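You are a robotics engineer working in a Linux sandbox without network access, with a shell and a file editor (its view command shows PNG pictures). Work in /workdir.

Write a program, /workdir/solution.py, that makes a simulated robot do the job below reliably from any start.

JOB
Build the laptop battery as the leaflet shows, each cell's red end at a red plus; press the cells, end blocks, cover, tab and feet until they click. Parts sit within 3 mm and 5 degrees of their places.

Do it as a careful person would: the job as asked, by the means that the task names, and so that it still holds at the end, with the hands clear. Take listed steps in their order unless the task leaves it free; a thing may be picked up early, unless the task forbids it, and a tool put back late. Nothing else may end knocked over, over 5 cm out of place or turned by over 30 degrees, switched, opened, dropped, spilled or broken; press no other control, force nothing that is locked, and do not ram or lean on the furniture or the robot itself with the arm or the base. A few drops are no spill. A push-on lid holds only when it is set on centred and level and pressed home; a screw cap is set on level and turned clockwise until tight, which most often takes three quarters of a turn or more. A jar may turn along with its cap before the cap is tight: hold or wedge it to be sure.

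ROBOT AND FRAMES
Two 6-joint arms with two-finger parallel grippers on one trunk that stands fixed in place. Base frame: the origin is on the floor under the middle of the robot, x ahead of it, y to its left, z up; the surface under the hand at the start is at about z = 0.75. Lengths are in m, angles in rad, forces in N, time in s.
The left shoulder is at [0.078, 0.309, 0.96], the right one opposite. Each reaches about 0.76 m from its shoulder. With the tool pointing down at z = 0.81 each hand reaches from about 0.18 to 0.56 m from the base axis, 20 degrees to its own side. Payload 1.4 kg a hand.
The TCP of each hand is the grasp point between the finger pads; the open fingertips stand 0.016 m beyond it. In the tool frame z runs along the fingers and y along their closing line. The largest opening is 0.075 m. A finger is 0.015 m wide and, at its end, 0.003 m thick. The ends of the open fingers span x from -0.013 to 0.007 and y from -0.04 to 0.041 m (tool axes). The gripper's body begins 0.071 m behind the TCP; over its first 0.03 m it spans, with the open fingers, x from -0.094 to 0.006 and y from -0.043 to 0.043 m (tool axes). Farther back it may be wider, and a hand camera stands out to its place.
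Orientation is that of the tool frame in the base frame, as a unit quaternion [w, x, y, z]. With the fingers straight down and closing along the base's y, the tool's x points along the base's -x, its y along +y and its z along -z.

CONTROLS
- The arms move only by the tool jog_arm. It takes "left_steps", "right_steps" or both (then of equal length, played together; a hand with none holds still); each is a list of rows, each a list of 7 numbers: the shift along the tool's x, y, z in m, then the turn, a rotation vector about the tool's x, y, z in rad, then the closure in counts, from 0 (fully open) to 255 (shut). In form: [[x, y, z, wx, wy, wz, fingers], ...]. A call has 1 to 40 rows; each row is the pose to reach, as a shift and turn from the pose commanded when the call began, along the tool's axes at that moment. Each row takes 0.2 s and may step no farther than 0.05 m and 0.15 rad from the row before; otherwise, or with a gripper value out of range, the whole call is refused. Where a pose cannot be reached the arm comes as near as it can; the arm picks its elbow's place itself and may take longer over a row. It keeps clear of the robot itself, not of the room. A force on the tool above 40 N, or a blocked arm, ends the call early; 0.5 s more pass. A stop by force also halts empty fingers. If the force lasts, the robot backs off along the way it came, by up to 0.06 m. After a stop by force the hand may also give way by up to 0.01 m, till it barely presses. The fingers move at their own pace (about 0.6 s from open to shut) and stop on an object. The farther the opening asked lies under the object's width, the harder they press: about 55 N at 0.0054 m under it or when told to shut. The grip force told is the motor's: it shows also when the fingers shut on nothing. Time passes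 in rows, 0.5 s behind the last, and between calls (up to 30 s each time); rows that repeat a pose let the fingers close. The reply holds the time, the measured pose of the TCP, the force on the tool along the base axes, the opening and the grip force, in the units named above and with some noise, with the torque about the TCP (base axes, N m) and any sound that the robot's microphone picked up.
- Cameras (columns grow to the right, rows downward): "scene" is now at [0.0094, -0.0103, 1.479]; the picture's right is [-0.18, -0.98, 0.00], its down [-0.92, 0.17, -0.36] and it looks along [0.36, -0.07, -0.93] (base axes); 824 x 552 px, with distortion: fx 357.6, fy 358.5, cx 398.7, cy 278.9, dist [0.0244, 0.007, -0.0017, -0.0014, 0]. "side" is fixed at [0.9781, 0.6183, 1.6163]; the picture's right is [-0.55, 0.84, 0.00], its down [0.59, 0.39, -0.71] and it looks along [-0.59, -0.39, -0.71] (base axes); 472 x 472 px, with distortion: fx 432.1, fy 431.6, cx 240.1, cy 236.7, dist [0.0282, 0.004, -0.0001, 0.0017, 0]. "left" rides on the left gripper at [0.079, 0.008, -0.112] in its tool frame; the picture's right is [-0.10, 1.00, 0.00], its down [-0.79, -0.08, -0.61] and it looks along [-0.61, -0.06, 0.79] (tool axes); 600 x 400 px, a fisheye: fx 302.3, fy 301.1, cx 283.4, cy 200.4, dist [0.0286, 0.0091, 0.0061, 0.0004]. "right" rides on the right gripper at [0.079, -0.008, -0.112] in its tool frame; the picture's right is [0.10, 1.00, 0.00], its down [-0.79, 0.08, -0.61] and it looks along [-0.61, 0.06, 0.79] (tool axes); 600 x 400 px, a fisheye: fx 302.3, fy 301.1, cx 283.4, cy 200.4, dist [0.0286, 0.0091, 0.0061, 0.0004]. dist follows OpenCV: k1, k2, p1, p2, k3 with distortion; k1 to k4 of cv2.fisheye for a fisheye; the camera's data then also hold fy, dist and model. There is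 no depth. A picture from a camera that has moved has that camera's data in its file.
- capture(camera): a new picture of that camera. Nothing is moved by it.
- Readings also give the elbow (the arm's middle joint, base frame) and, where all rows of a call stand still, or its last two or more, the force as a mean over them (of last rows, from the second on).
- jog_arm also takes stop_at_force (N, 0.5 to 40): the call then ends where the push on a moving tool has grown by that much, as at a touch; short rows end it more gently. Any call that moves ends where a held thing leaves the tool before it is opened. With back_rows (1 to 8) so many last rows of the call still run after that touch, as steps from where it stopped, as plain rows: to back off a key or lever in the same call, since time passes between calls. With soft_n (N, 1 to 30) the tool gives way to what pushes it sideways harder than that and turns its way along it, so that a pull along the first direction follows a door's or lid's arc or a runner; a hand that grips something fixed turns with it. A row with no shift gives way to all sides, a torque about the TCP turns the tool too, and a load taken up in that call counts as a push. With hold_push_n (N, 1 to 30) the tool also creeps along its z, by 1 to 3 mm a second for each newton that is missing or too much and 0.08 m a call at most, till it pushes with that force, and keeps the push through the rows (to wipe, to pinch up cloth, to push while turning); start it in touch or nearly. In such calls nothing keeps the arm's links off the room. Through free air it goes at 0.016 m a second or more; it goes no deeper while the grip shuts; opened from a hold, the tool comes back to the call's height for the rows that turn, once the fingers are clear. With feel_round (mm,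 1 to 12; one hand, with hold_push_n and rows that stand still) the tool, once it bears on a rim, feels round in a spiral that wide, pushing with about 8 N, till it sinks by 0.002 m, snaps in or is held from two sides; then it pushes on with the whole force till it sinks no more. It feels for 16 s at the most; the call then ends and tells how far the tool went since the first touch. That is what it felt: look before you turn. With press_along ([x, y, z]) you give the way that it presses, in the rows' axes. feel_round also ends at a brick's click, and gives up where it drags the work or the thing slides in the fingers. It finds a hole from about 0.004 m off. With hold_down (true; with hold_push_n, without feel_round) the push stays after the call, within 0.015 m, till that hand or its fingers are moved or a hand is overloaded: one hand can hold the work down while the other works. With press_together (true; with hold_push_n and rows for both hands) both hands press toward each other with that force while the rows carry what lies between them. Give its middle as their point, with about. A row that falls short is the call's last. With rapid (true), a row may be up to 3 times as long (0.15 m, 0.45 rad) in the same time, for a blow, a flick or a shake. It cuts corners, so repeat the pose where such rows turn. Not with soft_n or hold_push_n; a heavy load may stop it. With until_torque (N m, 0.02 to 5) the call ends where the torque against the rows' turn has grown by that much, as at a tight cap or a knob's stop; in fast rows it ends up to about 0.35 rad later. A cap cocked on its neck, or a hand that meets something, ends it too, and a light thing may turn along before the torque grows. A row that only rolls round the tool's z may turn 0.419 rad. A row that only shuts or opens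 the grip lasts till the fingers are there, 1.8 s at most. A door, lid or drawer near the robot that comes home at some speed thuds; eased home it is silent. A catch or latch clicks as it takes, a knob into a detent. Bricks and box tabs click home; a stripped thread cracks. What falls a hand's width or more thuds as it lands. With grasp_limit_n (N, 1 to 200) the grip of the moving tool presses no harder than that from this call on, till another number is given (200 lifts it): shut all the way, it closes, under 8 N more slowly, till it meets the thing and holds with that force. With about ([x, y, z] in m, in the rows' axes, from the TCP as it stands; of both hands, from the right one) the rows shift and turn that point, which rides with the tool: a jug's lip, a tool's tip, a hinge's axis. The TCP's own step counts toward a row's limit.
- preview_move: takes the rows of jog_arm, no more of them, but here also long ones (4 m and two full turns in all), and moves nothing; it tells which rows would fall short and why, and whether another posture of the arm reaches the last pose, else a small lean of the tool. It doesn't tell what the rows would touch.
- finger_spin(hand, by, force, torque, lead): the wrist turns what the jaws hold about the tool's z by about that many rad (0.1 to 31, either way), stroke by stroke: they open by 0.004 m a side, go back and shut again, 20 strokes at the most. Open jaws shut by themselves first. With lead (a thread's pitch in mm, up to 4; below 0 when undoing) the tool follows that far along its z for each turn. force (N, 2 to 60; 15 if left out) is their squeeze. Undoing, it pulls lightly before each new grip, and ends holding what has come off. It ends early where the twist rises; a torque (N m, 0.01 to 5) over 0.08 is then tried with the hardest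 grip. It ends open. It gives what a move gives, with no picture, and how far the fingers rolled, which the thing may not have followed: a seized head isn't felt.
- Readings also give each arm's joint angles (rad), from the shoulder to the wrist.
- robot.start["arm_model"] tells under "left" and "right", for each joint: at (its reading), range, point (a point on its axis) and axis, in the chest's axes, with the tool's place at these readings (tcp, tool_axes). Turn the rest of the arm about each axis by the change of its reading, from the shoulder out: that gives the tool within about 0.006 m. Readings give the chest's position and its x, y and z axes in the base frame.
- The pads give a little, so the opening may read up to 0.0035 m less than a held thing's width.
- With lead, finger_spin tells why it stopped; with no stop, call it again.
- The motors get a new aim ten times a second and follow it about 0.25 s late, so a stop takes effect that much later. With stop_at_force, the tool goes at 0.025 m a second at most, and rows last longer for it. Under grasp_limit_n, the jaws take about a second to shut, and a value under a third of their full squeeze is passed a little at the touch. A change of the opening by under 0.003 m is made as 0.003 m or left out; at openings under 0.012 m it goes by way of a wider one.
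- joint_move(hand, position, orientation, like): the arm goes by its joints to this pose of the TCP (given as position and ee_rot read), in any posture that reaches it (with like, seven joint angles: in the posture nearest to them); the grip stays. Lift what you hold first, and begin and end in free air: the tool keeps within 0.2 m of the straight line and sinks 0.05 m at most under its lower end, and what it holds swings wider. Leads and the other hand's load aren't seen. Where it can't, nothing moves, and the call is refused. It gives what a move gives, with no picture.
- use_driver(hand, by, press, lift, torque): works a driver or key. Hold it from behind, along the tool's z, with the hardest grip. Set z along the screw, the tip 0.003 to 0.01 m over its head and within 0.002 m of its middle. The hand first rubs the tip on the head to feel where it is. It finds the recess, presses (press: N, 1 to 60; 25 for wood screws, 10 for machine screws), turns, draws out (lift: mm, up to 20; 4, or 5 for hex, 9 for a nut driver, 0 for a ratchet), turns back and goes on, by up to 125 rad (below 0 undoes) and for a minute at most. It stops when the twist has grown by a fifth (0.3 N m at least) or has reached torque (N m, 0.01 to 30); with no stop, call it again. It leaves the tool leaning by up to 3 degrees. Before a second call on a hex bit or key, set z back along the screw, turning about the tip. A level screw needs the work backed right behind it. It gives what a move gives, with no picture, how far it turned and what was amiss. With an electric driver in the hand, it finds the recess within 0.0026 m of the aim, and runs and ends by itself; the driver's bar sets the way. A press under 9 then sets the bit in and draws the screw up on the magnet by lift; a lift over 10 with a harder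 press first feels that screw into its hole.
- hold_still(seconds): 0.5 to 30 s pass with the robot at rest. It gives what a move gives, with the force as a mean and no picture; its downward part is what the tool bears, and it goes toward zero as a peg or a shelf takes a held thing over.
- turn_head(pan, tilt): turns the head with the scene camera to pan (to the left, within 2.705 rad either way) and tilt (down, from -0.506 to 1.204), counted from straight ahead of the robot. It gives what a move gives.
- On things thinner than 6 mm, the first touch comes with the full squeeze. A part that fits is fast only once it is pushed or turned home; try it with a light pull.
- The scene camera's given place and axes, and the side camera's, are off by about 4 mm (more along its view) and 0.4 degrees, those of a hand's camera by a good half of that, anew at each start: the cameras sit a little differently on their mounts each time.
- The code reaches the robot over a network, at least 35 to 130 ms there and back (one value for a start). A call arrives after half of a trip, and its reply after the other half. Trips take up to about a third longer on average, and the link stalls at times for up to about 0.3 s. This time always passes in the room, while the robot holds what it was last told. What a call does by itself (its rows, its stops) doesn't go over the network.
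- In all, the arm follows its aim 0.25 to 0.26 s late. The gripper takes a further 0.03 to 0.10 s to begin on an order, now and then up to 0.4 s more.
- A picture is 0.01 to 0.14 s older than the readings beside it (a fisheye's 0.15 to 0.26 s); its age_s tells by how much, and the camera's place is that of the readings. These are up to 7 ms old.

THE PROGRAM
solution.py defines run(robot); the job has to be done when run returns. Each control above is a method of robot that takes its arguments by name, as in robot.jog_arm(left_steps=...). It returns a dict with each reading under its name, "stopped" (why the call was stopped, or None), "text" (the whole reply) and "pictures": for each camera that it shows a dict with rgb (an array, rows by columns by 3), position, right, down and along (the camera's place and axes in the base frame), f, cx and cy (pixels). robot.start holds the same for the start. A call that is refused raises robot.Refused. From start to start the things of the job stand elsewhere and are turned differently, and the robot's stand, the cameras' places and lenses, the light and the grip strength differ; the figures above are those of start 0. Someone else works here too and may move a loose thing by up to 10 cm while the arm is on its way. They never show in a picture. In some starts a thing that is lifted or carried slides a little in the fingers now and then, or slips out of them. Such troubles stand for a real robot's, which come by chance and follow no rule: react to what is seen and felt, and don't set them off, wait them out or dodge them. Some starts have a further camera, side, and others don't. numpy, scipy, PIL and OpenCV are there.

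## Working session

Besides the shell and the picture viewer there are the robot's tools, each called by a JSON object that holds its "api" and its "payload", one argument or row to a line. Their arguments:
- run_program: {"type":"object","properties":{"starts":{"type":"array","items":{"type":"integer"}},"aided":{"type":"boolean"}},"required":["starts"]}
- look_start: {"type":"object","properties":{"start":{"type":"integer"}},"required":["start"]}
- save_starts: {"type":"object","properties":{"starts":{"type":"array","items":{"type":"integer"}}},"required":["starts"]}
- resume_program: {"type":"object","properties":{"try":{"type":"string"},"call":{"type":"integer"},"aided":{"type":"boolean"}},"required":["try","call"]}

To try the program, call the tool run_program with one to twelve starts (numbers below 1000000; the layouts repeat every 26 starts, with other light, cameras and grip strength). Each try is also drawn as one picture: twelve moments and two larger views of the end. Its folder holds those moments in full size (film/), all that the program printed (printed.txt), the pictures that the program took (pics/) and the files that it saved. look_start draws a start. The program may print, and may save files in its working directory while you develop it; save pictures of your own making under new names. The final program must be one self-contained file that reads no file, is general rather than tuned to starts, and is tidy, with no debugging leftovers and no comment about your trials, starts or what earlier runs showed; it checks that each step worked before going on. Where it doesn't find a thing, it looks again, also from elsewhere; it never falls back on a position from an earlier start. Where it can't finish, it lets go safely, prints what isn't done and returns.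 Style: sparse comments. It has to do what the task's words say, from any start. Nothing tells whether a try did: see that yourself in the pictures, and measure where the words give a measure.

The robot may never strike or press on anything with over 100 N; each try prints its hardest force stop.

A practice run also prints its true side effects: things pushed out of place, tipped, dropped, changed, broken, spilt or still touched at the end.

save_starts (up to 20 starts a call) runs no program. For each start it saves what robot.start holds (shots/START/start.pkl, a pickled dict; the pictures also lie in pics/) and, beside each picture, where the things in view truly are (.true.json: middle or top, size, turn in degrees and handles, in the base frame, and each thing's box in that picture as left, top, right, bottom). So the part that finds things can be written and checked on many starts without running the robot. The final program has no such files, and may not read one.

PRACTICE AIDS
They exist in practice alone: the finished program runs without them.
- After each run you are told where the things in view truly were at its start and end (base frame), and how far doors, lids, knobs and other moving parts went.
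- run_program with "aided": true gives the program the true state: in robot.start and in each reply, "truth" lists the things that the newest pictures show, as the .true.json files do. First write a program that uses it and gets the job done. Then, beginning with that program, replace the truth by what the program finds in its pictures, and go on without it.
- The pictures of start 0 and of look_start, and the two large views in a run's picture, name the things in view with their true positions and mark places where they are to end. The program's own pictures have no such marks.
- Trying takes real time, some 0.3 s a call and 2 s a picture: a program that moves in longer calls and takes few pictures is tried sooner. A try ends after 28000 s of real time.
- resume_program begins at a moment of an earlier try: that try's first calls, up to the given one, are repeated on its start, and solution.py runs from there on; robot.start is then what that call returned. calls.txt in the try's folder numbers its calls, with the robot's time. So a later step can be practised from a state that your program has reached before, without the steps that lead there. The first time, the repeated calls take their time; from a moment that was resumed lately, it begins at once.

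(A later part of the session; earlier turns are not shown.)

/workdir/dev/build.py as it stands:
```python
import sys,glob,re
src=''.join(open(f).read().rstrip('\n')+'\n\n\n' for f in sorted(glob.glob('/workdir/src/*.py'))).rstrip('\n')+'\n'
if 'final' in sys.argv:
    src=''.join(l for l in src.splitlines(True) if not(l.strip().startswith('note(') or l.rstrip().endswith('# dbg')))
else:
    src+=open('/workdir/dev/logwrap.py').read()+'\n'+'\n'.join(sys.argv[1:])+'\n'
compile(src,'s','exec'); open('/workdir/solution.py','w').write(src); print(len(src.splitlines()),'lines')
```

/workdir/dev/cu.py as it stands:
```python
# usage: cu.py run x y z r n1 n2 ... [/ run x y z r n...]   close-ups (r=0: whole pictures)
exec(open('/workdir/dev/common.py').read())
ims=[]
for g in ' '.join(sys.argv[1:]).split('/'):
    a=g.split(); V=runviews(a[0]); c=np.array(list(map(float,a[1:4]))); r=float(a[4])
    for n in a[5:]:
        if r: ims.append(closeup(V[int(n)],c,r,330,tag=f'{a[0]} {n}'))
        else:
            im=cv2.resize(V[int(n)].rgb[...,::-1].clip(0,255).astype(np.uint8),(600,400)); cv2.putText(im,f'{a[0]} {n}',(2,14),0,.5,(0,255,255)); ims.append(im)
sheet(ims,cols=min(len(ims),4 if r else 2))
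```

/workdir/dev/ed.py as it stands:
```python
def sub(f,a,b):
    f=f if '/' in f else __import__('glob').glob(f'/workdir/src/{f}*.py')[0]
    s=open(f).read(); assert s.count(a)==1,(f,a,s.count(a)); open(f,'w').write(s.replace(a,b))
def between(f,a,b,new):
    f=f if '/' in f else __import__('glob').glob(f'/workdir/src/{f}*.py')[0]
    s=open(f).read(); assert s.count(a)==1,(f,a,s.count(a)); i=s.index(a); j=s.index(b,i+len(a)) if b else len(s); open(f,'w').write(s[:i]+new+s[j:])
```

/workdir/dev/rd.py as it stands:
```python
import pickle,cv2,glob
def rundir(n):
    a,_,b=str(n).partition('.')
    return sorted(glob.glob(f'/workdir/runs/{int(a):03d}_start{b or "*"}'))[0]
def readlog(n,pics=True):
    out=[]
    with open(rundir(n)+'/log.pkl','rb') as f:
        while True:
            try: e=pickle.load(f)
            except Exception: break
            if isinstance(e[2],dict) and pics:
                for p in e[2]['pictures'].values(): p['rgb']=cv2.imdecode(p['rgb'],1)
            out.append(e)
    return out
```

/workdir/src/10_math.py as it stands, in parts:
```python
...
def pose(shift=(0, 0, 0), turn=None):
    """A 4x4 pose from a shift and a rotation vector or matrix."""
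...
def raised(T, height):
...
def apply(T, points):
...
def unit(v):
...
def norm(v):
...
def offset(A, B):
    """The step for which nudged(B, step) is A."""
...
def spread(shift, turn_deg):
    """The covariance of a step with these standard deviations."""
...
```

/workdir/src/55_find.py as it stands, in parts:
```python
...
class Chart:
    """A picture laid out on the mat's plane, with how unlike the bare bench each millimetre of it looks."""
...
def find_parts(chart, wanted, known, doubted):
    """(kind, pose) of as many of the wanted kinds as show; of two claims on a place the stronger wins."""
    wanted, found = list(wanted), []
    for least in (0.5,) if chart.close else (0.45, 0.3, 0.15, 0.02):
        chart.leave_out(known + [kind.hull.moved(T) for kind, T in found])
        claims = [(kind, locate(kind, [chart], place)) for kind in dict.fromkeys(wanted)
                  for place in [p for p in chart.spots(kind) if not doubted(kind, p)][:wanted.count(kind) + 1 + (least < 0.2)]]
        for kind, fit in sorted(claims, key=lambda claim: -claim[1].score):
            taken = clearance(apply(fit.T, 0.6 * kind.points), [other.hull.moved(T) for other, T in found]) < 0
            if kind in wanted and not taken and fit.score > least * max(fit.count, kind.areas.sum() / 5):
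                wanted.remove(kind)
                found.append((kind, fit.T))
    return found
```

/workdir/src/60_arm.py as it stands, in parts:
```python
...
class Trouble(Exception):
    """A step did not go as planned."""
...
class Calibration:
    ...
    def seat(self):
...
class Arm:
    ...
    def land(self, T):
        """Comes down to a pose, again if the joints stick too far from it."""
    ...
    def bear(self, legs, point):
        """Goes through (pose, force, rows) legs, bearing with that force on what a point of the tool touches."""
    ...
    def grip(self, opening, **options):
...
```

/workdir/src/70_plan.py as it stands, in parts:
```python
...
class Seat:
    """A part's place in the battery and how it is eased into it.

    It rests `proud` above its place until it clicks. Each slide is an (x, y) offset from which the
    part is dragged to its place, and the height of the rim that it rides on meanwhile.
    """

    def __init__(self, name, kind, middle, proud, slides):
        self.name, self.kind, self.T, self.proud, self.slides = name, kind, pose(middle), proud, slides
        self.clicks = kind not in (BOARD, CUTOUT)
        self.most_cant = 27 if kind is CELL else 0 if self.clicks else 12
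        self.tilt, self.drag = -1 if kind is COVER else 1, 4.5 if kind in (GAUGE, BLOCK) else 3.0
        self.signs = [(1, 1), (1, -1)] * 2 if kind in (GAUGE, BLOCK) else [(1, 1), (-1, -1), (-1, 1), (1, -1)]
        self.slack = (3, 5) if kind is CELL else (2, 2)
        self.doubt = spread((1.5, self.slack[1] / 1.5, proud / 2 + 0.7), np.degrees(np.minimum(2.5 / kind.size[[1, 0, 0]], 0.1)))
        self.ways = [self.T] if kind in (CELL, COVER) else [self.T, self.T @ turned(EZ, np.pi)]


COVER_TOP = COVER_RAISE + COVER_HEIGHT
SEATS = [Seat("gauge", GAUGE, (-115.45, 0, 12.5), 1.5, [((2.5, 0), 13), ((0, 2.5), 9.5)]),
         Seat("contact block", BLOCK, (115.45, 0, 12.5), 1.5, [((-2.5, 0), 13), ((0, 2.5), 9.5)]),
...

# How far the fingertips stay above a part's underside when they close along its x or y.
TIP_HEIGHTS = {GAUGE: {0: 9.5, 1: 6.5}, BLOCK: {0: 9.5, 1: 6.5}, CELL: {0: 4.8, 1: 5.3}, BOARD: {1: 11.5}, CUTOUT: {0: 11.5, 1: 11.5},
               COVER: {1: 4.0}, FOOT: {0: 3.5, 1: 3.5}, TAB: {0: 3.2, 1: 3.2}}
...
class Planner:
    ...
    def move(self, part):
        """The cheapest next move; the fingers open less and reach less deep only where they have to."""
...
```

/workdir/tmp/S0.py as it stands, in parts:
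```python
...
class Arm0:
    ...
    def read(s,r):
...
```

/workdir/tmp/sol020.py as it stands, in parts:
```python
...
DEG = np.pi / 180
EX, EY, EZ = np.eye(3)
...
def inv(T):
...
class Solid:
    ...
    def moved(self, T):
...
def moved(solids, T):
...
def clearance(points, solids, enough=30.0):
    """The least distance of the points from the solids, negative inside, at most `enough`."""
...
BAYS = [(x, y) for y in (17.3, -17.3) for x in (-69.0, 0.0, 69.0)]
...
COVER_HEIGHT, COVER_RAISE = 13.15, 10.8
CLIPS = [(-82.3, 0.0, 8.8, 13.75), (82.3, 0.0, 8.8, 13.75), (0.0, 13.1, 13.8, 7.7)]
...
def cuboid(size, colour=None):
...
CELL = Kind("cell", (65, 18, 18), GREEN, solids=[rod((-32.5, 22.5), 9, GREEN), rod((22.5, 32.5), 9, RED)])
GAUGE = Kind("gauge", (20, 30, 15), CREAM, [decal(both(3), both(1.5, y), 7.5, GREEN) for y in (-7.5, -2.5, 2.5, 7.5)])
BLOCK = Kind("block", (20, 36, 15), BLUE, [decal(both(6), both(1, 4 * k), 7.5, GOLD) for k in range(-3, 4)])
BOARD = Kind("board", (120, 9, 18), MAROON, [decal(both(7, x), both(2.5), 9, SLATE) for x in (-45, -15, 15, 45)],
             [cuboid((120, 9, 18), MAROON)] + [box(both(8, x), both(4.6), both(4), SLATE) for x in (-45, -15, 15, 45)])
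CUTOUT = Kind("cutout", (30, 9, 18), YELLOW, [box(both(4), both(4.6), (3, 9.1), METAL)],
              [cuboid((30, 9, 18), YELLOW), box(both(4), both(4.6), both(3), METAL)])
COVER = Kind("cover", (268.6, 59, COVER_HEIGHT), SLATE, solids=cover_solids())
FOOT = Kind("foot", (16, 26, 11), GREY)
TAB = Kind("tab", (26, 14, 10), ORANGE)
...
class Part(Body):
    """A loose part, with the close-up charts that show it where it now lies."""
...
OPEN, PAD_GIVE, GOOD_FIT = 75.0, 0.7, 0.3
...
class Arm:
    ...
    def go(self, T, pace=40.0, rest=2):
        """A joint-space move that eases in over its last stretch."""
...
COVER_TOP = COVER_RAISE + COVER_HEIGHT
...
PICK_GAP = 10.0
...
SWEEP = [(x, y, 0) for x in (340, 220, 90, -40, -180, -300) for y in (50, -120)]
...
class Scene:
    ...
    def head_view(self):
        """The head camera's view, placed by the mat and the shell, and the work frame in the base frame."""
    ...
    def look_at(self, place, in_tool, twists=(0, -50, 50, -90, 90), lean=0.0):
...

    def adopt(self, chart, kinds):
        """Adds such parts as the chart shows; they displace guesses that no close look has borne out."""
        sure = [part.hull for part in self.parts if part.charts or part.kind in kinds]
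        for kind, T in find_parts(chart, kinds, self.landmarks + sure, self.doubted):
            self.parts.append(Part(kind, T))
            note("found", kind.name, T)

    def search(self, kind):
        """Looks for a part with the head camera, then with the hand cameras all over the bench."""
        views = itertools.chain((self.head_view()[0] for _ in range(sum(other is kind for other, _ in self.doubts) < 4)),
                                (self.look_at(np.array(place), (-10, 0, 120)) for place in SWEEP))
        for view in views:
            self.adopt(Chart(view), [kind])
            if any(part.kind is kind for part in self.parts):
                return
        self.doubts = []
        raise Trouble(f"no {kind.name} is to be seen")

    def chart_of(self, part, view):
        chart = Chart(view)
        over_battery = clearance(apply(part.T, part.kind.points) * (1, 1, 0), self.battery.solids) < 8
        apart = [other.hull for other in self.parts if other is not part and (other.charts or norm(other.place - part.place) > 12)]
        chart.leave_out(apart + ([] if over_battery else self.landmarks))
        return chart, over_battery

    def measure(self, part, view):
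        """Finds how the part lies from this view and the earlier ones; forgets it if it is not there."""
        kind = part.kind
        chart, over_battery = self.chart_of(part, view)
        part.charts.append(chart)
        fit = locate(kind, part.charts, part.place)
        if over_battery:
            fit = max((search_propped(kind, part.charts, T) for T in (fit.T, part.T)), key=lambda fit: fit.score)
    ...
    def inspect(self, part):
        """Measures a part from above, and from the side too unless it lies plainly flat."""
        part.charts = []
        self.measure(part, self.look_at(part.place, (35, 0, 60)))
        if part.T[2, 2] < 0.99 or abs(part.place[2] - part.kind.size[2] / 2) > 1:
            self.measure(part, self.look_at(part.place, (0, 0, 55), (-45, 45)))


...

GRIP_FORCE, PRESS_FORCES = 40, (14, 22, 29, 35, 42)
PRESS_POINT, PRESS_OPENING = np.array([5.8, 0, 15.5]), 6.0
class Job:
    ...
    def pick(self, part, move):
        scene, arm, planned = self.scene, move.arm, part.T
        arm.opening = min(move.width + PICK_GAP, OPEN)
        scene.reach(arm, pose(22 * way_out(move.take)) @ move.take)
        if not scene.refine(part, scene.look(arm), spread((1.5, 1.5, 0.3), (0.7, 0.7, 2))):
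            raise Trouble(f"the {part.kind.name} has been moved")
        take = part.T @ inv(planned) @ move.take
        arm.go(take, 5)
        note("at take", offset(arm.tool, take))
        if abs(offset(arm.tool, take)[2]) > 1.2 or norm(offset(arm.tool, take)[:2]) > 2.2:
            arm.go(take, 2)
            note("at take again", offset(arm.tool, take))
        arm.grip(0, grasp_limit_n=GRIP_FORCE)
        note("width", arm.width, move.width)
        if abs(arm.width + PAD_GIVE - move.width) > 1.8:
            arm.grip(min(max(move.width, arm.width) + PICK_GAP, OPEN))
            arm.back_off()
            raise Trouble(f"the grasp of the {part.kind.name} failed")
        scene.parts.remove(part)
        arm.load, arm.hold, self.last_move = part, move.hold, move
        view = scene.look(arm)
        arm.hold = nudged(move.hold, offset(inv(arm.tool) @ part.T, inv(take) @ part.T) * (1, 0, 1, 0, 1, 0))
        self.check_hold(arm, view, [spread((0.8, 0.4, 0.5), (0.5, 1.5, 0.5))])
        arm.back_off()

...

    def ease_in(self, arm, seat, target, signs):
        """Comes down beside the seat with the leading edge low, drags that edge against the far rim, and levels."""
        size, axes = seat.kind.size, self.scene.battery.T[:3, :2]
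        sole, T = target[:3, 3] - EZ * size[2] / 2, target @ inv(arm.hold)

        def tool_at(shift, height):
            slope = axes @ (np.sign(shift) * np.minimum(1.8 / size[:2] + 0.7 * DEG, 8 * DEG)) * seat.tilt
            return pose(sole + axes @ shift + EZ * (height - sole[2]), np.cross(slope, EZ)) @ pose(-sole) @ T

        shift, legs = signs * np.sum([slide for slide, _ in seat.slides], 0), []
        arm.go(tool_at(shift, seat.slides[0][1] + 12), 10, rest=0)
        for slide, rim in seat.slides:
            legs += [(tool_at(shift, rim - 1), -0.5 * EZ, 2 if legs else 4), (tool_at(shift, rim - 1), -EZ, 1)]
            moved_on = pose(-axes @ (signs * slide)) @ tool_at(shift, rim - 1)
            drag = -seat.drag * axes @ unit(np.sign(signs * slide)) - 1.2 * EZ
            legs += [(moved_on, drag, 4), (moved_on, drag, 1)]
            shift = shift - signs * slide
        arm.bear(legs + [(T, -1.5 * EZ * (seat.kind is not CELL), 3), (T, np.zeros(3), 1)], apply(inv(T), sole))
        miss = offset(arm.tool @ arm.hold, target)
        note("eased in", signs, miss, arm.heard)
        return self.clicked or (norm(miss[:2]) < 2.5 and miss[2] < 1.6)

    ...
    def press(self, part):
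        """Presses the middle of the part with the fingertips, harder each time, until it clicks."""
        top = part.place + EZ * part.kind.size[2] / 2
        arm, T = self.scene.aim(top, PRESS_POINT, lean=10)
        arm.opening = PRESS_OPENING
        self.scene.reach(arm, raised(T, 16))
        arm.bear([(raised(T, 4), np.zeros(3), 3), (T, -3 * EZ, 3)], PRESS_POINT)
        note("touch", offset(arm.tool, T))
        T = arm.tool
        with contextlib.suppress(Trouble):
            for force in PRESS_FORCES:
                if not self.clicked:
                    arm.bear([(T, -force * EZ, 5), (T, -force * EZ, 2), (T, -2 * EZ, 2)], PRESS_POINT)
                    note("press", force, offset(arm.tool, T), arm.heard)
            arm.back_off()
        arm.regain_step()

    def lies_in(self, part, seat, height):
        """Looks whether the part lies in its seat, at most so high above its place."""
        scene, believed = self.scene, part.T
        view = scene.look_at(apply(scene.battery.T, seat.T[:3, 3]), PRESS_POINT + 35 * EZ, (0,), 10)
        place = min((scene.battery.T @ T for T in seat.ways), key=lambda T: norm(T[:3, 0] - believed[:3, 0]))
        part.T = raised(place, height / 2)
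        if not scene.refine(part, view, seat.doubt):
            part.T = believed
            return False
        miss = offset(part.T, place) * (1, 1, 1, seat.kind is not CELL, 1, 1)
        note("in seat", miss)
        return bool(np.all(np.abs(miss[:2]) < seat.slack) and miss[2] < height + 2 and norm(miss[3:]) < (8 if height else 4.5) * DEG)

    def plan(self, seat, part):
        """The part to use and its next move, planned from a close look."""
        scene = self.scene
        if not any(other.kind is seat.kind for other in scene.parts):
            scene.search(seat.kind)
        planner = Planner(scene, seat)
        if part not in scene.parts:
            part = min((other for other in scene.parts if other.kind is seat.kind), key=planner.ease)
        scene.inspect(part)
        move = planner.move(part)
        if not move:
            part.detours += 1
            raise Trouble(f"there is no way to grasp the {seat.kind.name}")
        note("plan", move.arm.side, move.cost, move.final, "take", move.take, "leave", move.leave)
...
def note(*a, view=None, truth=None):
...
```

View /workdir/start0/pics/000_scene.png

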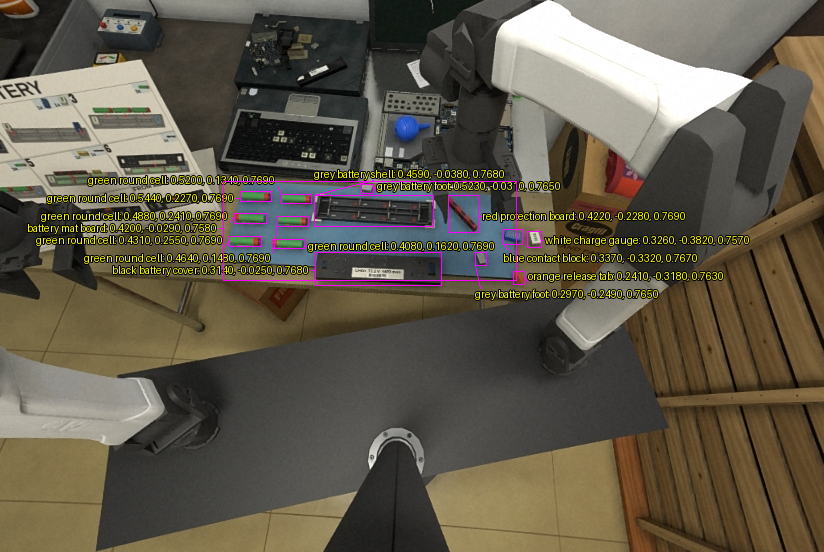

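```bash
cd /workdir && cat > tmp/e1.py <<'EOF'
exec(open('/workdir/dev/ed.py').read())
between('90','        arm.go(take, 5)','        arm.grip(0, grasp','        arm.land(take)\n')
sub('90','arm.opening = min(move.width + PICK_GAP, OPEN)','arm.opening = min(move.width + move.gap, OPEN)')
sub('90','arm.grip(min(max(move.width, arm.width) + PICK_GAP, OPEN))','arm.grip(min(max(move.width, arm.width) + move.gap, OPEN))')
sub('90','(14, 22, 29, 35, 42)','(14, 20, 26, 31, 36)')
between('90','    def ease_in(','        miss = offset(arm.tool @ arm.hold, target)','''    def ease_in(self, arm, seat, target, signs):
        """Comes down beside the seat with the leading edge low, drags that edge against the far rim, and levels."""
        size, axes = seat.kind.size, self.scene.battery.T[:3, :2]
        sole, T = target[:3, 3] - EZ * size[2] / 2, target @ inv(arm.hold)

        def tool_at(shift, height):
            slope = axes @ (np.sign(shift) * np.clip(seat.dip / size[:2], -8 * DEG, 8 * DEG))
            return pose(sole + axes @ shift + EZ * (height - sole[2]), np.cross(slope, EZ)) @ pose(-sole) @ T

        shift, legs = signs * np.sum([slide for slide, _ in seat.slides], 0), []
        arm.go(tool_at(shift, seat.slides[0][1] + 13), 10, rest=0)
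        for slide, height in seat.slides:
            legs += [(tool_at(shift, height), -0.5 * EZ, 2 if legs else 4), (tool_at(shift, height), -EZ, 1)]
            moved_on = pose(-axes @ (signs * slide)) @ tool_at(shift, height)
            drag = -seat.drag * axes @ unit(np.sign(signs * slide))
            legs += [(moved_on, drag - 1.2 * EZ, 4), (moved_on, drag - 1.2 * EZ, 1)]
            shift = shift - signs * slide
        arm.bear(legs + [(T, 0.4 * drag - 1.5 * EZ * (seat.kind is not CELL), 3), (T, np.zeros(3), 2)], apply(inv(T), sole))
''')
sub('70','self.tilt, self.drag = -1 if kind is COVER else 1, 4.5 if kind in (GAUGE, BLOCK) else 3.0',
 'self.dip = -5.0 if kind is COVER else 5.0 if kind in (CELL, BOARD) else 2.2\n        self.drag = 4.5 if kind in (GAUGE, BLOCK) else 3.0')
sub('70','and the height of the rim that it rides on meanwhile.','and the height of its sole meanwhile, just under the rim.')
between('70','SEATS = [','\n# How far','''SEATS = [Seat("gauge", GAUGE, (-115.45, 0, 12.5), 1.5, [((2.5, 0), 12), ((0, 2.5), 8.5)]),
         Seat("contact block", BLOCK, (115.45, 0, 12.5), 1.5, [((-2.5, 0), 12), ((0, 2.5), 8.5)]),
         *(Seat(f"cell {i + 1}", CELL, (x, y, 12), 7, [((2.2, 0), 12.5)]) for i, (x, y) in enumerate(BAYS)),
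         Seat("board", BOARD, (-30, 0, 12), 3, [((3, 1.5), 10.4)]),
         Seat("cutout", CUTOUT, (68, 0, 12), 3, [((2.5, 1.5), 9.9)]),
         Seat("cover", COVER, (0, 0, COVER_TOP - COVER_HEIGHT / 2), 1.5, [((2, 0), 13)]),
         *(Seat(name, kind, (x, y, COVER_TOP + kind.size[2] / 2), 1.4, [((2, 2), COVER_TOP + 0.9)])
           for name, kind, (x, y, _, _) in zip(("left foot", "right foot", "tab"), (FOOT, FOOT, TAB), CLIPS))]
''')
sub('90','''                    note("press", force, offset(arm.tool, T), arm.heard)
''','''                    note("press", force, offset(arm.tool, T), arm.heard)
                    T = raised(T, min(offset(arm.tool, T)[2], 0))
''')
sub('90','''        return bool(np.all(np.abs(miss[:2]) < seat.slack) and miss[2] < height + 2 and norm(miss[3:]) < (8 if height else 4.5) * DEG)''',
'''        most_turn = 8 if height and seat.kind is not CELL else 4.5
        return bool(np.all(np.abs(miss[:2]) < seat.slack) and miss[2] < height + 2 and norm(miss[3:]) < most_turn * DEG)''')
sub('70','''        self.doubt = spread((1.5, self.slack[1] / 1.5, proud / 2 + 0.7), np.degrees(np.minimum(2.5 / kind.size[[1, 0, 0]], 0.1)))''',
'''        turns = (1, 6, 1.5) if kind is CELL else np.degrees(np.minimum(2.5 / kind.size[[1, 0, 0]], 0.1))
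        self.doubt = spread((1.5, 1.5, proud / 2 + 0.7), turns)''')
sub('90','''        scene.parts.remove(part)
        scene.battery.model''','''        scene.parts.remove(part)
        scene.wanted.remove(seat.kind)
        scene.battery.model''')
sub('55','''for kind in dict.fromkeys(wanted)
''','''for kind in dict.fromkeys(wanted)
                  if not (kind is FOOT and GAUGE in wanted and least > 0.2)
''')
between('80','    def adopt(','    def chart_of','''    def adopt(self, chart, kinds):
        """Adds such parts as the chart shows; they may displace small pale guesses that no close look has borne out."""
        sure = [part.hull for part in self.parts if part.charts or part.kind in kinds or part.kind not in (FOOT, GAUGE)]
        for kind, T in find_parts(chart, kinds, self.landmarks + sure, self.doubted):
            self.parts.append(Part(kind, T))
            note("found", kind.name, T, truth=kind)

    def survey(self, view):
        """Lists the parts anew from the head camera's view, except those that lie on the battery."""
        self.parts, missing = [part for part in self.parts if self.on_battery(part)], list(self.wanted)
        for part in self.parts:
            missing.remove(part.kind)
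        self.adopt(Chart(view), missing)

    def search(self, kind):
        """Looks for a part with the head camera, then with the hand cameras all over the bench."""
        if sum(other is kind for other, _ in self.doubts) < 4:
            self.survey(self.head_view()[0])
        for place in SWEEP:
            if not self.count(kind):
                self.adopt(Chart(self.look_at(np.array(place), (-10, 0, 120))), [kind])
        if not self.count(kind):
            self.doubts = []
            raise Trouble(f"no {kind.name} is to be seen")

    def count(self, kind):
        return sum(part.kind is kind for part in self.parts)

    def on_battery(self, part, margin=-2):
        return clearance(apply(part.T, part.kind.points) * (1, 1, 0), [cuboid((268.4, 59, 50)).moved(self.battery.T)]) < margin

''')
sub('80','''        over_battery = clearance(apply(part.T, part.kind.points) * (1, 1, 0), self.battery.solids) < 8
''','''        over_battery = self.on_battery(part, 8)
''')
sub('80','''        if part.T[2, 2] < 0.99 or abs(part.place[2] - part.kind.size[2] / 2) > 1:''','''        if part.T[2, 2] < 0.99:''')
sub('90','''        if not any(other.kind is seat.kind for other in scene.parts):''','''        if not scene.count(seat.kind):''')
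EOF
python3 tmp/e1.py && python3 dev/build.py
```

```text
1789 lines
```

{"api": "run_program", "payload": {
  "starts": [1,7,10,17],
  "aided": true
}}

```text
start 1: the program ran to its end; ended at 623 s after 329 calls; force stops 0; side effects: none; picture: runs/023_start1/film.png
truly, at the start (base frame, m): red protection board middle [0.522, -0.286, 0.769], turned -8.0 degrees; yellow thermal cutout middle [0.352, -0.237, 0.769], turned 107.0 degrees; green round cell middle [0.374, 0.28, 0.769], turned -88.0 degrees; green round cell middle [0.343, 0.181, 0.769], turned 86.0 degrees; green round cell middle [0.432, 0.281, 0.769], turned 92.0 degrees; green round cell middle [0.434, 0.185, 0.769], turned -88.0 degrees; green round cell middle [0.49, 0.283, 0.769], turned -88.0 degrees; green round cell middle [0.515, 0.189, 0.771], turned 150.0 degrees; blue contact block middle [0.433, -0.308, 0.767], turned 14.0 degrees; white charge gauge middle [0.316, -0.034, 0.757], turned 172.0 degrees; black battery cover middle [0.381, 0.002, 0.768], turned -88.0 degrees; orange release tab middle [0.471, -0.363, 0.755], turned 172.0 degrees; grey battery foot middle [0.313, 0.063, 0.755], turned 157.0 degrees; grey battery foot middle [0.439, -0.184, 0.765], turned -178.0 degrees; battery mat board middle [0.439, 0.003, 0.758], turned -88.0 degrees; grey battery shell middle [0.479, 0.005, 0.768], turned -88.0 degrees
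truly, at the end (base frame, m): red protection board middle [0.521, -0.286, 0.769], turned -8.0 degrees; yellow thermal cutout middle [0.352, -0.237, 0.769], turned 107.0 degrees; green round cell middle [0.487, 0.005, 0.773], turned -87.0 degrees; green round cell middle [0.343, 0.181, 0.769], turned 86.0 degrees; green round cell middle [0.493, -0.064, 0.778], turned -82.0 degrees; green round cell middle [0.483, 0.074, 0.773], turned -86.0 degrees; green round cell middle [0.489, 0.283, 0.769], turned -88.0 degrees; green round cell middle [0.515, 0.189, 0.77], turned 150.0 degrees; blue contact block middle [0.476, -0.111, 0.776], turned 94.0 degrees; white charge gauge middle [0.463, 0.119, 0.776], turned 93.0 degrees; black battery cover middle [0.381, 0.002, 0.768], turned -88.0 degrees; orange release tab middle [0.471, -0.363, 0.755], turned 172.0 degrees; grey battery foot middle [0.313, 0.063, 0.755], turned 157.0 degrees; grey battery foot middle [0.438, -0.184, 0.765], turned -178.0 degrees; battery leaflet middle [0.462, 0.59, 0.883], turned -68.0 degrees; top key middle [0.589, 0.366, 0.774], slid to -0.0 (shut 0.0, open 0.002)
truly, parts that move: num key slides from 0 (shut) to 2 (open) mm: -0 at the start, -0 to -0 on the way, -0 at the end; prt key slides from 0 (shut) to 2 (open) mm: -0 at the start, -0 to -0 on the way, -0 at the end; top key slides from 0 (shut) to 2 (open) mm: -0 at the start, -0 to -0 on the way, -0 at the end; power button slides from 0 (shut) to 1 (open) mm: -0 at the start, -0 to -0 on the way, -0 at the end; f five key slides from 0 (shut) to 2 (open) mm: -0 at the start, -0 to -0 on the way, -0 at the end; louder button slides from 0 (shut) to 1 (open) mm: -0 at the start, -0 to -0 on the way, -0 at the end; quieter button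 slides from 0 (shut) to 1 (open) mm: -0 at the start, -0 to -0 on the way, -0 at the end; f one key slides from 0 (shut) to 2 (open) mm: -0 at the start, -0 to -0 on the way, -0 at the end
Trouble: the cell 3 is not seated
Trouble: the cell 3 does not go in
Trouble: the cell 3 does not go in
Trouble: the cell 3 is not seated
Trouble: the grasp of the cell failed
Trouble: the cell has been moved
Trouble: the cell has been moved
Trouble: the cell has been moved
Not done: cell 3, cell 4, cell 5, cell 6, board, cutout, cover, left foot, right foot, tab
calls 329 sim s 623 MB 183 real s 677 cpu s 42

start 7: the program ran to its end; ended at 699 s after 363 calls; force stops 0; side effects: none; picture: runs/023_start7/film.png
truly, at the start (base frame, m): red protection board middle [0.419, -0.426, 0.759], turned 10.0 degrees; yellow thermal cutout middle [0.493, -0.105, 0.765], turned -157.0 degrees; green round cell middle [0.345, 0.212, 0.769], turned -95.0 degrees; green round cell middle [0.337, 0.116, 0.769], turned 85.0 degrees; green round cell middle [0.403, 0.207, 0.769], turned 85.0 degrees; green round cell middle [0.395, 0.112, 0.769], turned -95.0 degrees; green round cell middle [0.495, 0.187, 0.769], turned 81.0 degrees; green round cell middle [0.453, 0.107, 0.769], turned -95.0 degrees; blue contact block middle [0.292, -0.406, 0.757], turned 22.0 degrees; white charge gauge middle [0.252, -0.192, 0.757], turned -13.0 degrees; black battery cover middle [0.322, -0.065, 0.768], turned -95.0 degrees; orange release tab middle [0.275, -0.274, 0.765], turned -66.0 degrees; grey battery foot middle [0.266, -0.347, 0.765], turned 95.0 degrees; grey battery foot middle [0.494, -0.158, 0.755], turned 12.0 degrees; battery mat board middle [0.38, -0.07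, 0.758], turned -95.0 degrees; grey battery shell middle [0.42, -0.073, 0.768], turned -95.0 degrees
truly, at the end (base frame, m): red protection board middle [0.422, -0.044, 0.772], turned 85.0 degrees; yellow thermal cutout middle [0.414, -0.141, 0.772], turned -95.0 degrees; green round cell middle [0.437, -0.075, 0.773], turned -96.0 degrees; green round cell middle [0.397, -0.141, 0.772], turned -96.0 degrees; green round cell middle [0.408, -0.003, 0.772], turned -95.0 degrees; green round cell middle [0.443, -0.006, 0.772], turned -95.0 degrees; green round cell middle [0.402, -0.072, 0.772], turned -95.0 degrees; green round cell middle [0.431, -0.144, 0.773], turned -94.0 degrees; blue contact block middle [0.41, -0.188, 0.773], turned 85.0 degrees; white charge gauge middle [0.429, 0.042, 0.773], turned -94.0 degrees; black battery cover middle [0.42, -0.073, 0.779], turned -95.0 degrees; orange release tab middle [0.275, -0.274, 0.765], turned -66.0 degrees; grey battery foot middle [0.426, 0.008, 0.79], turned -96.0 degrees; grey battery foot middle [0.494, -0.158, 0.755], turned 12.0 degrees; battery leaflet middle [0.468, 0.51, 0.883], turned -75.0 degrees; copper heat sink middle [0.566, -0.319, 0.766], turned -97.0 degrees
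truly, parts that move: power button slides from 0 (shut) to 1 (open) mm: -0 at the start, -0 to -0 on the way, -0 at the end; f five key slides from 0 (shut) to 2 (open) mm: -0 at the start, -0 to -0 on the way, -0 at the end; louder button slides from 0 (shut) to 1 (open) mm: -0 at the start, -0 to -0 on the way, -0 at the end; quieter button slides from 0 (shut) to 1 (open) mm: -0 at the start, -0 to -0 on the way, -0 at the end; f two key slides from 0 (shut) to 2 (open) mm: -0 at the start, -0 to -0 on the way, -0 at the end; f one key slides from 0 (shut) to 2 (open) mm: -0 at the start, -0 to -0 on the way, -0 at the end; fan wheel turns from 0 (shut) to 360 (open) degrees: -0 at the start, -0 to -0 on the way, -0 at the end; front right heat sink screw turns from 0 (shut) to 2320 (open) degrees: 0 at the start, 0 to 0 on the way, 0 at the end
Trouble: the foot has been moved
Trouble: the foot has been moved
Trouble: the foot has been moved
Trouble: the foot has been moved
Trouble: the foot has been moved
Trouble: the foot has been moved
Trouble: the foot has been moved
Trouble: the foot has been moved
Not done: right foot, tab
calls 363 sim s 698 MB 178 real s 660 cpu s 43

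start 10: the program ran to its end; ended at 657 s after 365 calls; force stops 1, the hardest at 50 N; side effects: pack foot1 is still touched; picture: runs/023_start10/film.png
truly, at the start (base frame, m): red protection board middle [0.358, -0.353, 0.759], turned -30.0 degrees; yellow thermal cutout middle [0.308, -0.054, 0.759], turned 115.0 degrees; green round cell middle [0.36, 0.277, 0.769], turned -87.0 degrees; green round cell middle [0.366, 0.182, 0.769], turned 93.0 degrees; green round cell middle [0.418, 0.28, 0.769], turned 93.0 degrees; green round cell middle [0.423, 0.184, 0.769], turned -87.0 degrees; green round cell middle [0.504, 0.301, 0.77], turned -130.0 degrees; green round cell middle [0.481, 0.187, 0.769], turned -87.0 degrees; blue contact block middle [0.464, -0.348, 0.757], turned -108.0 degrees; white charge gauge middle [0.487, -0.25, 0.767], turned 135.0 degrees; black battery cover middle [0.374, 0.0, 0.768], turned -87.0 degrees; orange release tab middle [0.304, 0.008, 0.755], turned 105.0 degrees; grey battery foot middle [0.563, -0.139, 0.755], turned 103.0 degrees; grey battery foot middle [0.49, -0.161, 0.765], turned -72.0 degrees; battery mat board middle [0.432, 0.003, 0.758], turned -87.0 degrees; grey battery shell middle [0.472, 0.005, 0.768], turned -87.0 degrees
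truly, at the end (base frame, m): red protection board middle [0.471, 0.034, 0.772], turned 93.0 degrees; yellow thermal cutout middle [0.476, -0.064, 0.772], turned 94.0 degrees; green round cell middle [0.493, -0.064, 0.772], turned -88.0 degrees; green round cell middle [0.455, 0.004, 0.772], turned -87.0 degrees; green round cell middle [0.452, 0.073, 0.772], turned -87.0 degrees; green round cell middle [0.487, 0.074, 0.772], turned -88.0 degrees; green round cell middle [0.459, -0.065, 0.772], turned -88.0 degrees; green round cell middle [0.49, 0.005, 0.772], turned -88.0 degrees; blue contact block middle [0.478, -0.111, 0.773], turned -87.0 degrees; white charge gauge middle [0.467, 0.12, 0.773], turned -88.0 degrees; black battery cover middle [0.473, 0.004, 0.779], turned -87.0 degrees; orange release tab middle [0.304, 0.008, 0.755], turned 105.0 degrees; grey battery foot middle [0.563, -0.139, 0.755], turned 103.0 degrees; grey battery foot middle [0.472, 0.09, 0.818], turned -87.0 degrees; grey battery shell middle [0.473, 0.004, 0.768], turned -87.0 degrees; battery mat board middle [0.432, 0.003, 0.758], turned -87.0 degrees
truly, parts that move: top key slides from 0 (shut) to 2 (open) mm: -0 at the start, -0 to -0 on the way, -0 at the end; power button slides from 0 (shut) to 1 (open) mm: -0 at the start, -0 to -0 on the way, -0 at the end; f five key slides from 0 (shut) to 2 (open) mm: -0 at the start, -0 to -0 on the way, -0 at the end; louder button slides from 0 (shut) to 1 (open) mm: -0 at the start, -0 to -0 on the way, -0 at the end; quieter button slides from 0 (shut) to 1 (open) mm: -0 at the start, -0 to -0 on the way, -0 at the end; fan wheel turns from 0 (shut) to 360 (open) degrees: -0 at the start, -0 to -0 on the way, -0 at the end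; f one key slides from 0 (shut) to 2 (open) mm: -0 at the start, -0 to -0 on the way, -0 at the end; scr key slides from 0 (shut) to 2 (open) mm: -0 at the start, -0 to -0 on the way, -0 at the end
solution.py:1450: UserWarning: Gimbal lock detected. Setting third angle to zero since it is not possible to uniquely determine all angles.
  note("found", kind.name, T, truth=kind)
Trouble: something is in the way of the right hand
Trouble: the right hand cannot reach
Trouble: the right hand cannot reach
Trouble: the right hand cannot reach
Trouble: the right hand cannot reach
Trouble: the right hand cannot reach
Trouble: the right hand cannot reach
Trouble: the right hand cannot reach
Trouble: the right hand cannot reach
Trouble: the right hand cannot reach
Trouble: the right hand cannot reach
Trouble: the right hand cannot reach
Not done: left foot, right foot, tab
calls 365 sim s 657 MB 180 real s 624 cpu s 39

start 17: the program ran to its end; ended at 767 s after 409 calls; force stops 0; side effects: pack foot0 is still touched; picture: runs/023_start17/film.png
truly, at the start (base frame, m): red protection board middle [0.486, -0.247, 0.769], turned 15.0 degrees; yellow thermal cutout middle [0.532, -0.038, 0.769], turned -142.0 degrees; green round cell middle [0.362, 0.286, 0.769], turned -87.0 degrees; green round cell middle [0.367, 0.191, 0.769], turned 93.0 degrees; green round cell middle [0.42, 0.289, 0.769], turned 93.0 degrees; green round cell middle [0.424, 0.193, 0.769], turned -87.0 degrees; green round cell middle [0.504, 0.295, 0.769], turned 108.0 degrees; green round cell middle [0.482, 0.196, 0.769], turned -87.0 degrees; blue contact block middle [0.369, -0.219, 0.767], turned 28.0 degrees; white charge gauge middle [0.561, -0.157, 0.762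], turned 13.0 degrees; black battery cover middle [0.376, 0.009, 0.768], turned -87.0 degrees; orange release tab middle [0.352, -0.343, 0.755], turned -24.0 degrees; grey battery foot middle [0.471, -0.347, 0.755], turned 53.0 degrees; grey battery foot middle [0.421, -0.35, 0.755], turned -91.0 degrees; battery mat board middle [0.434, 0.012, 0.758], turned -87.0 degrees; grey battery shell middle [0.474, 0.014, 0.768], turned -87.0 degrees
truly, at the end (base frame, m): red protection board middle [0.473, 0.045, 0.772], turned 93.0 degrees; yellow thermal cutout middle [0.477, -0.053, 0.772], turned -87.0 degrees; green round cell middle [0.453, 0.083, 0.772], turned -88.0 degrees; green round cell middle [0.456, 0.014, 0.772], turned -88.0 degrees; green round cell middle [0.494, -0.054, 0.772], turned -87.0 degrees; green round cell middle [0.488, 0.084, 0.772], turned -88.0 degrees; green round cell middle [0.46, -0.055, 0.772], turned -87.0 degrees; green round cell middle [0.491, 0.015, 0.772], turned -88.0 degrees; blue contact block middle [0.479, -0.101, 0.773], turned 93.0 degrees; white charge gauge middle [0.468, 0.13, 0.773], turned -88.0 degrees; black battery cover middle [0.474, 0.014, 0.779], turned -87.0 degrees; orange release tab middle [0.352, -0.343, 0.755], turned -24.0 degrees; grey battery foot middle [0.477, -0.067, 0.813], turned 93.0 degrees; grey battery foot middle [0.47, 0.096, 0.79], turned -89.0 degrees; grey battery shell middle [0.474, 0.014, 0.768], turned -87.0 degrees; battery mat board middle [0.433, 0.012, 0.758], turned -87.0 degrees
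truly, parts that move: top key slides from 0 (shut) to 2 (open) mm: -0 at the start, -0 to -0 on the way, -0 at the end; f five key slides from 0 (shut) to 2 (open) mm: -0 at the start, -0 to -0 on the way, -0 at the end; louder button slides from 0 (shut) to 1 (open) mm: -0 at the start, -0 to -0 on the way, -0 at the end; quieter button slides from 0 (shut) to 1 (open) mm: -0 at the start, -0 to -0 on the way, -0 at the end; fan wheel turns from 0 (shut) to 360 (open) degrees: -0 at the start, -0 to -0 on the way, -0 at the end; front right heat sink screw turns from 0 (shut) to 2320 (open) degrees: 0 at the start, 0 to 0 on the way, 0 at the end; front left heat sink screw turns from 0 (shut) to 2320 (open) degrees: 0 at the start, 0 to 0 on the way, 0 at the end; f two key slides from 0 (shut) to 2 (open) mm: -0 at the start, -0 to -0 on the way, -0 at the end
solution.py:1450: UserWarning: Gimbal lock detected. Setting third angle to zero since it is not possible to uniquely determine all angles.
  note("found", kind.name, T, truth=kind)
solution.py:1491: UserWarning: Gimbal lock detected. Setting third angle to zero since it is not possible to uniquely determine all angles.
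  note("measure", kind.name, fit.score / fit.count, chart.shows(kind, fit.T), fit.T, truth=kind)
Trouble: the gauge is not where it was
Trouble: the gauge is not where it was
Trouble: the cover does not go in
Trouble: the right hand cannot reach
Trouble: the right hand cannot reach
Trouble: the right hand cannot reach
Trouble: the right hand cannot reach
Trouble: the right hand cannot reach
Trouble: the right hand cannot reach
Trouble: the right hand cannot reach
Trouble: the right hand cannot reach
Trouble: the right hand cannot reach
Trouble: the right hand cannot reach
Trouble: the right hand cannot reach
Not done: right foot, tab
calls 409 sim s 767 MB 177 real s 746 cpu s 75
```

```bash
cd /workdir && sed -n '/===== gauge/,/===== cell 3/p' runs/023_start1/dbg.txt | grep -v look | cut -c1-200; echo; sed -n '/===== cell 3/,$p' runs/023_start1/dbg.txt | cut -c1-200 | head -42
```

```text
17 ===== gauge 
19 measure gauge 1.04 True [34.1 -164.0 -2.5 0.0 0.0 80.9] TRUE [32.7 -164.2 -3.0] y-100 t0
19 refine gauge 0.65/206 True [34.0 -164.1 -2.5 -0.1 -0.0 80.6] TRUE [32.7 -164.2 -3.0] y-100 t0
19 plan left 0.51 True take [34.1 -163.6 12.7 -179.9 -4.0 -99.4] leave [-114.7 0.2 29.2 -180.0 -4.0 180.0] 
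23 refine gauge 0.75/206 True [34.4 -164.2 -2.5 -0.0 0.1 80.5] TRUE [32.7 -164.2 -3.0] y-100 t0
24 landed [1.8 0.2 1.0 0.1 -0.3 -0.1] 
25 width 29.00 30.00 
26 hold 0.69/171 [0.3 -0.2 -0.0 -0.0 0.2 0.0] 29.00 
31 hold 0.74/173 0.75/170 [0.1 0.0 -0.1 -0.0 0.4 0.0] 29.00 
33 eased in [1.0 1.0] [-0.9 -1.5 -1.0 -0.2 0.0 -0.4] [] 
38 refine gauge 0.91/157 True [-116.2 0.3 13.2 0.1 0.5 -0.4] TRUE [-116.6 1.1 14.0] y179 t0
38 in seat [-0.3 0.6 0.7 0.1 0.5 -0.4] 
40 touch [0.4 -1.7 0.5 -0.3 0.0 -0.2] 
41 press 14 [-0.0 -0.1 0.1 -0.1 0.0 -0.0] [] 
42 press 20 [-0.3 -0.1 -0.8 -0.2 0.1 0.0] ['heard: snap'] 
43 ===== contact block 
46 measure block 1.00 True [311.0 -54.7 7.5 0.0 0.0 102.6] TRUE [310.6 -56.9 7.0] y102 t0
46 refine block 0.77/322 True [311.1 -54.7 7.4 0.1 -0.1 102.2] TRUE [310.6 -56.9 7.0] y102 t0
46 plan right 0.03 True take [311.3 -55.8 22.9 179.9 8.1 -77.8] leave [116.1 -0.4 29.5 -180.0 8.0 -0.0] 
49 refine block 0.80/351 True [311.2 -55.1 7.4 0.1 -0.1 101.8] TRUE [310.6 -56.9 7.0] y102 t0
50 landed [0.5 -0.1 0.3 0.2 -0.2 0.2] 
51 width 35.00 36.00 
52 hold 0.76/310 [0.1 -0.0 -0.0 -0.0 0.3 0.0] 35.00 
57 hold 0.70/310 0.70/306 [0.1 -0.0 -0.1 0.0 0.7 -0.0] 35.00 
59 eased in [1.0 1.0] [1.5 -0.2 -0.2 0.2 -0.5 0.2] [] 
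64 refine block 0.77/295 True [116.1 -0.6 13.5 -0.5 -1.2 -179.4] TRUE [115.4 -1.0 14.0] y-180 t0
64 in seat [0.0 -0.1 1.0 0.5 1.3 0.7] 
66 touch [-0.1 -1.6 0.1 -0.4 -0.2 0.1] 
67 press 14 [-0.2 0.1 -1.0 0.2 -0.1 0.0] ['heard: snap'] 
68 ===== cell 1 
71 measure cell 0.80 True [-182.4 -39.3 9.0 0.0 0.0 -0.4] TRUE [-182.1 -38.6 9.0] y0 t2
71 refine cell 0.71/168 True [-182.8 -39.4 8.9 0.0 0.4 0.1] TRUE [-182.1 -38.6 9.0] y0 t2
71 plan left 0.07 True take [-183.2 -39.4 21.4 180.0 3.6 -179.9] leave [-68.9 15.7 31.4 174.0 4.0 179.5] 
74 refine cell 0.38/198 True [-182.5 -39.4 8.9 0.0 1.1 -0.3] TRUE [-182.1 -38.6 9.0] y0 t2
75 landed [-1.1 -2.0 -1.3 -0.2 0.2 0.0] 
76 width 17.20 18.00 
77 hold 0.34/134 [0.1 -0.1 -0.1 0.0 0.2 -0.0] 17.20 
81 hold 0.30/132 0.26/114 [-0.1 -0.0 -0.1 -0.0 0.5 -0.0] 17.20 
83 eased in [1.0 1.0] [-0.6 -1.4 0.9 -0.3 0.2 0.1] [] 
88 refine cell 0.59/188 True [-69.7 16.7 19.0 -0.0 -0.5 1.2] TRUE [-69.1 16.4 19.0] y0 t5
88 in seat [-0.5 -0.1 7.0 -0.0 -0.5 1.3] 
90 touch [0.3 -0.7 -0.9 -0.1 0.1 -0.0] 
91 press 14 [-0.1 -0.3 -4.8 -0.3 0.0 0.0] ['heard: snap'] 
92 ===== cell 2 
94 measure cell 0.89 True [-278.7 -97.2 9.0 0.0 0.0 0.6] TRUE [-279.1 -95.3 9.0] y0 t2
94 refine cell 0.74/167 True [-278.7 -97.5 8.9 0.0 0.5 0.1] TRUE [-279.1 -95.3 9.0] y0 t2
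94 plan left 0.19 True take [-280.9 -97.5 22.0 180.0 15.5 -179.9] leave [-2.5 15.4 32.1 173.8 15.9 178.2] 
97 refine cell 0.47/204 True [-278.5 -97.5 8.8 0.0 0.8 -0.3] TRUE [-279.1 -95.3 9.0] y0 t2
98 landed [-0.1 0.9 1.1 0.2 0.1 0.0] 
99 width 16.80 18.00 
100 hold 0.36/136 [0.2 0.1 -0.1 0.0 -0.6 -0.0] 16.80 
104 hold 0.30/134 0.33/135 [-0.1 -0.3 -0.2 -0.1 0.1 -0.2] 16.80 
106 eased in [1.0 1.0] [-0.3 -0.8 -0.2 -0.3 -0.3 0.1] [] 
111 refine cell 0.50/179 True [-0.6 17.3 18.2 -0.0 -0.3 0.4] TRUE [-1.0 17.1 19.0] y0 t6
111 in seat [0.0 0.5 6.2 -0.0 -0.3 0.4] 
113 touch [-2.1 -2.0 0.4 -0.4 0.2 0.3] 
114 press 14 [-0.9 -0.6 -5.2 -0.3 0.0 -0.1] ['heard: snap'] 
115 ===== cell 3 

115 ===== cell 3 
117 look l 0.69/480 0.74/329 [0.4 0.3 -1.0 0.0 -0.0 -0.1] 
117 measure cell 0.90 True [-277.9 -39.1 9.0 0.0 0.0 -179.4] TRUE [-278.1 -37.3 9.0] y-180 t2
117 refine cell 0.75/167 True [-277.8 -39.4 8.8 -0.0 -0.2 -180.0] TRUE [-278.1 -37.3 9.0] y-180 t2
117 plan left 0.61 True take [-274.8 -39.4 22.0 -180.0 20.2 0.0] leave [65.5 14.0 31.9 167.3 19.5 175.7] 
120 look l 0.68/247 0.00/0 [1.2 0.2 0.5 0.1 -0.1 0.1] 
120 refine cell 0.52/200 True [-278.3 -39.2 8.7 0.0 0.1 179.6] TRUE [-278.1 -37.3 9.0] y-180 t2
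121 landed [2.2 0.1 0.4 -0.1 0.1 -0.3] 
122 width 16.80 18.00 
123 look l 0.76/330 0.00/0 [0.4 -0.0 0.1 0.0 0.0 -0.1] 
123 hold 0.49/131 [-0.3 -0.2 -0.3 -0.1 -0.3 -0.2] 16.80 
127 look l 0.72/57 0.53/457 [-1.0 0.5 -0.7 0.0 0.1 0.0] 
127 hold 0.32/129 0.32/130 [-0.1 -0.1 0.0 -0.0 0.5 -0.0] 16.80 
129 eased in [1.0 1.0] [-0.4 -3.5 0.5 -0.6 0.0 -0.0] [] 
133 look l 0.68/65 0.53/403 [0.2 -0.1 -0.0 0.0 -0.0 -0.1] 
133 hold 0.31/129 0.32/131 [0.0 0.0 -0.1 -0.0 0.3 -0.0] 16.80 
135 eased in [-1.0 -1.0] [2.0 -2.7 0.4 -0.7 -0.1 -0.2] [] 
139 look l 0.76/56 0.55/430 [-0.4 -0.0 0.0 0.0 0.0 -0.0] 
139 hold 0.40/127 0.42/124 [-0.0 -0.1 0.0 0.0 0.3 0.0] 16.80 
141 eased in [-1.0 1.0] [1.2 0.6 -2.2 0.3 0.6 -0.3] [] 
147 look l 0.43/77 0.11/652 [-0.3 -0.5 -1.2 -0.1 0.1 0.0] 
147 refine cell 0.30/103 True [69.8 15.7 11.3 0.0 4.3 0.4] TRUE [71.6 3.5 23.0] y-4 t1
147 in seat [1.1 -1.2 -0.7 -0.0 4.3 0.4] 
149 touch [-1.3 2.9 -7.8 0.6 0.4 0.5] 
150 press 14 [1.0 6.1 -11.9 0.9 -0.5 0.4] [] 
151 press 20 [-0.9 8.3 -0.6 0.9 -0.4 0.8] [] 
152 press 26 [-1.0 8.2 -0.3 0.9 -0.4 0.8] [] 
153 press 31 [-1.4 8.3 -0.0 1.1 -0.5 0.7] [] 
154 press 36 [-1.2 8.2 -0.0 1.1 -0.6 0.8] [] 
158 look l 0.40/69 0.11/637 [-0.1 0.3 -0.1 0.0 0.0 0.1] 
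158 refine cell 0.09/91 False [68.5 15.9 6.7 -0.0 5.6 -0.3] TRUE [71.4 -1.5 22.0] y-6 t107
158 TROUBLE the cell 3 is not seated 
160 look l 0.37/65 0.09/476 [-0.0 -0.4 -0.4 -0.1 0.1 -0.0] 
160 measure cell 0.97 True [80.0 5.7 11.9 -8.1 -7.4 -9.8] TRUE [71.4 -1.5 22.0] y-6 t107
160 refine cell 0.32/162 True [79.5 5.8 13.6 -7.9 -8.0 -10.2] TRUE [71.4 -1.5 22.0] y-6 t107
162 look l 0.45/81 0.17/991 [-0.0 1.9 0.8 0.2 -0.1 0.1] 
162 measure cell 0.84 True [72.3 1.7 20.6 -27.3 -7.0 -10.4] TRUE [71.4 -1.5 22.0] y-6 t107
162 refine cell 0.38/165 True [72.3 2.2 20.1 -28.4 -2.5 -8.1] TRUE [71.4 -1.5 22.0] y-6 t107
162 plan right 1.66 True take [76.8 3.6 33.0 169.3 29.1 -13.8] leave [73.4 17.0 31.9 180.0 32.0 0.1] 
167 look r 0.58/173 0.10/581 [0.9 1.4 -0.0 0.3 -0.1 -0.0] 
167 refine cell 0.31/169 True [69.8 -1.4 20.4 -28.4 -1.5 -5.1] TRUE [71.4 -1.5 22.0] y-6 t107
168 landed [0.1 1.1 0.4 0.2 0.1 -0.1] 
```

View /workdir/runs/023_start1/film.png

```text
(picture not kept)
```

```bash
cd /workdir && python3 dev/cu.py 23.1 69 10 20 0 127 133 139 147 && cat > dev/calls.py <<'EOF'
# usage: calls.py run a b   -> short list of calls
import sys; sys.path+=['/workdir/dev']
from rd import readlog
import numpy as np
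L=readlog(sys.argv[1],False)
for n in range(int(sys.argv[2]),min(len(L),int(sys.argv[3])+1)):
    name,kw,r=L[n]
    if isinstance(r,str): print(n,name,r); continue
    side='left' if 'left_steps' in kw or kw.get('hand')=='left' or kw.get('camera')=='left' else 'right'
    rows=kw.get(side+'_steps',[])
    print(n,name[:7],side[0],len(rows),'t',r['time_s'],'p',(np.array(r[side+'_position'])*1000).round(1),'F',r[side+'_ft_force'],'w',round(r[side+'_grip_width']*1000,1),'g',r[side+'_gripper_force'],r['stopped'] or '',*[l for l in r['text'].splitlines() if l.startswith('heard') or 'reach' in l])
EOF
python3 dev/calls.py 23.1 127 147
```

```text
Traceback (most recent call last):
  File "/workdir/dev/calls.py", line 11, in <module>
    print(n,name[:7],side[0],len(rows),'t',r['time_s'],'p',(np.array(r[side+'_position'])*1000).round(1),'F',r[side+'_ft_force'],'w',round(r[side+'_grip_width']*1000,1),'g',r[side+'_gripper_force'],r['stopped'] or '',*[l for l in r['text'].splitlines() if l.startswith('heard') or 'reach' in l])
                                           ~^^^^^^^^^^
KeyError: 'time_s'
```

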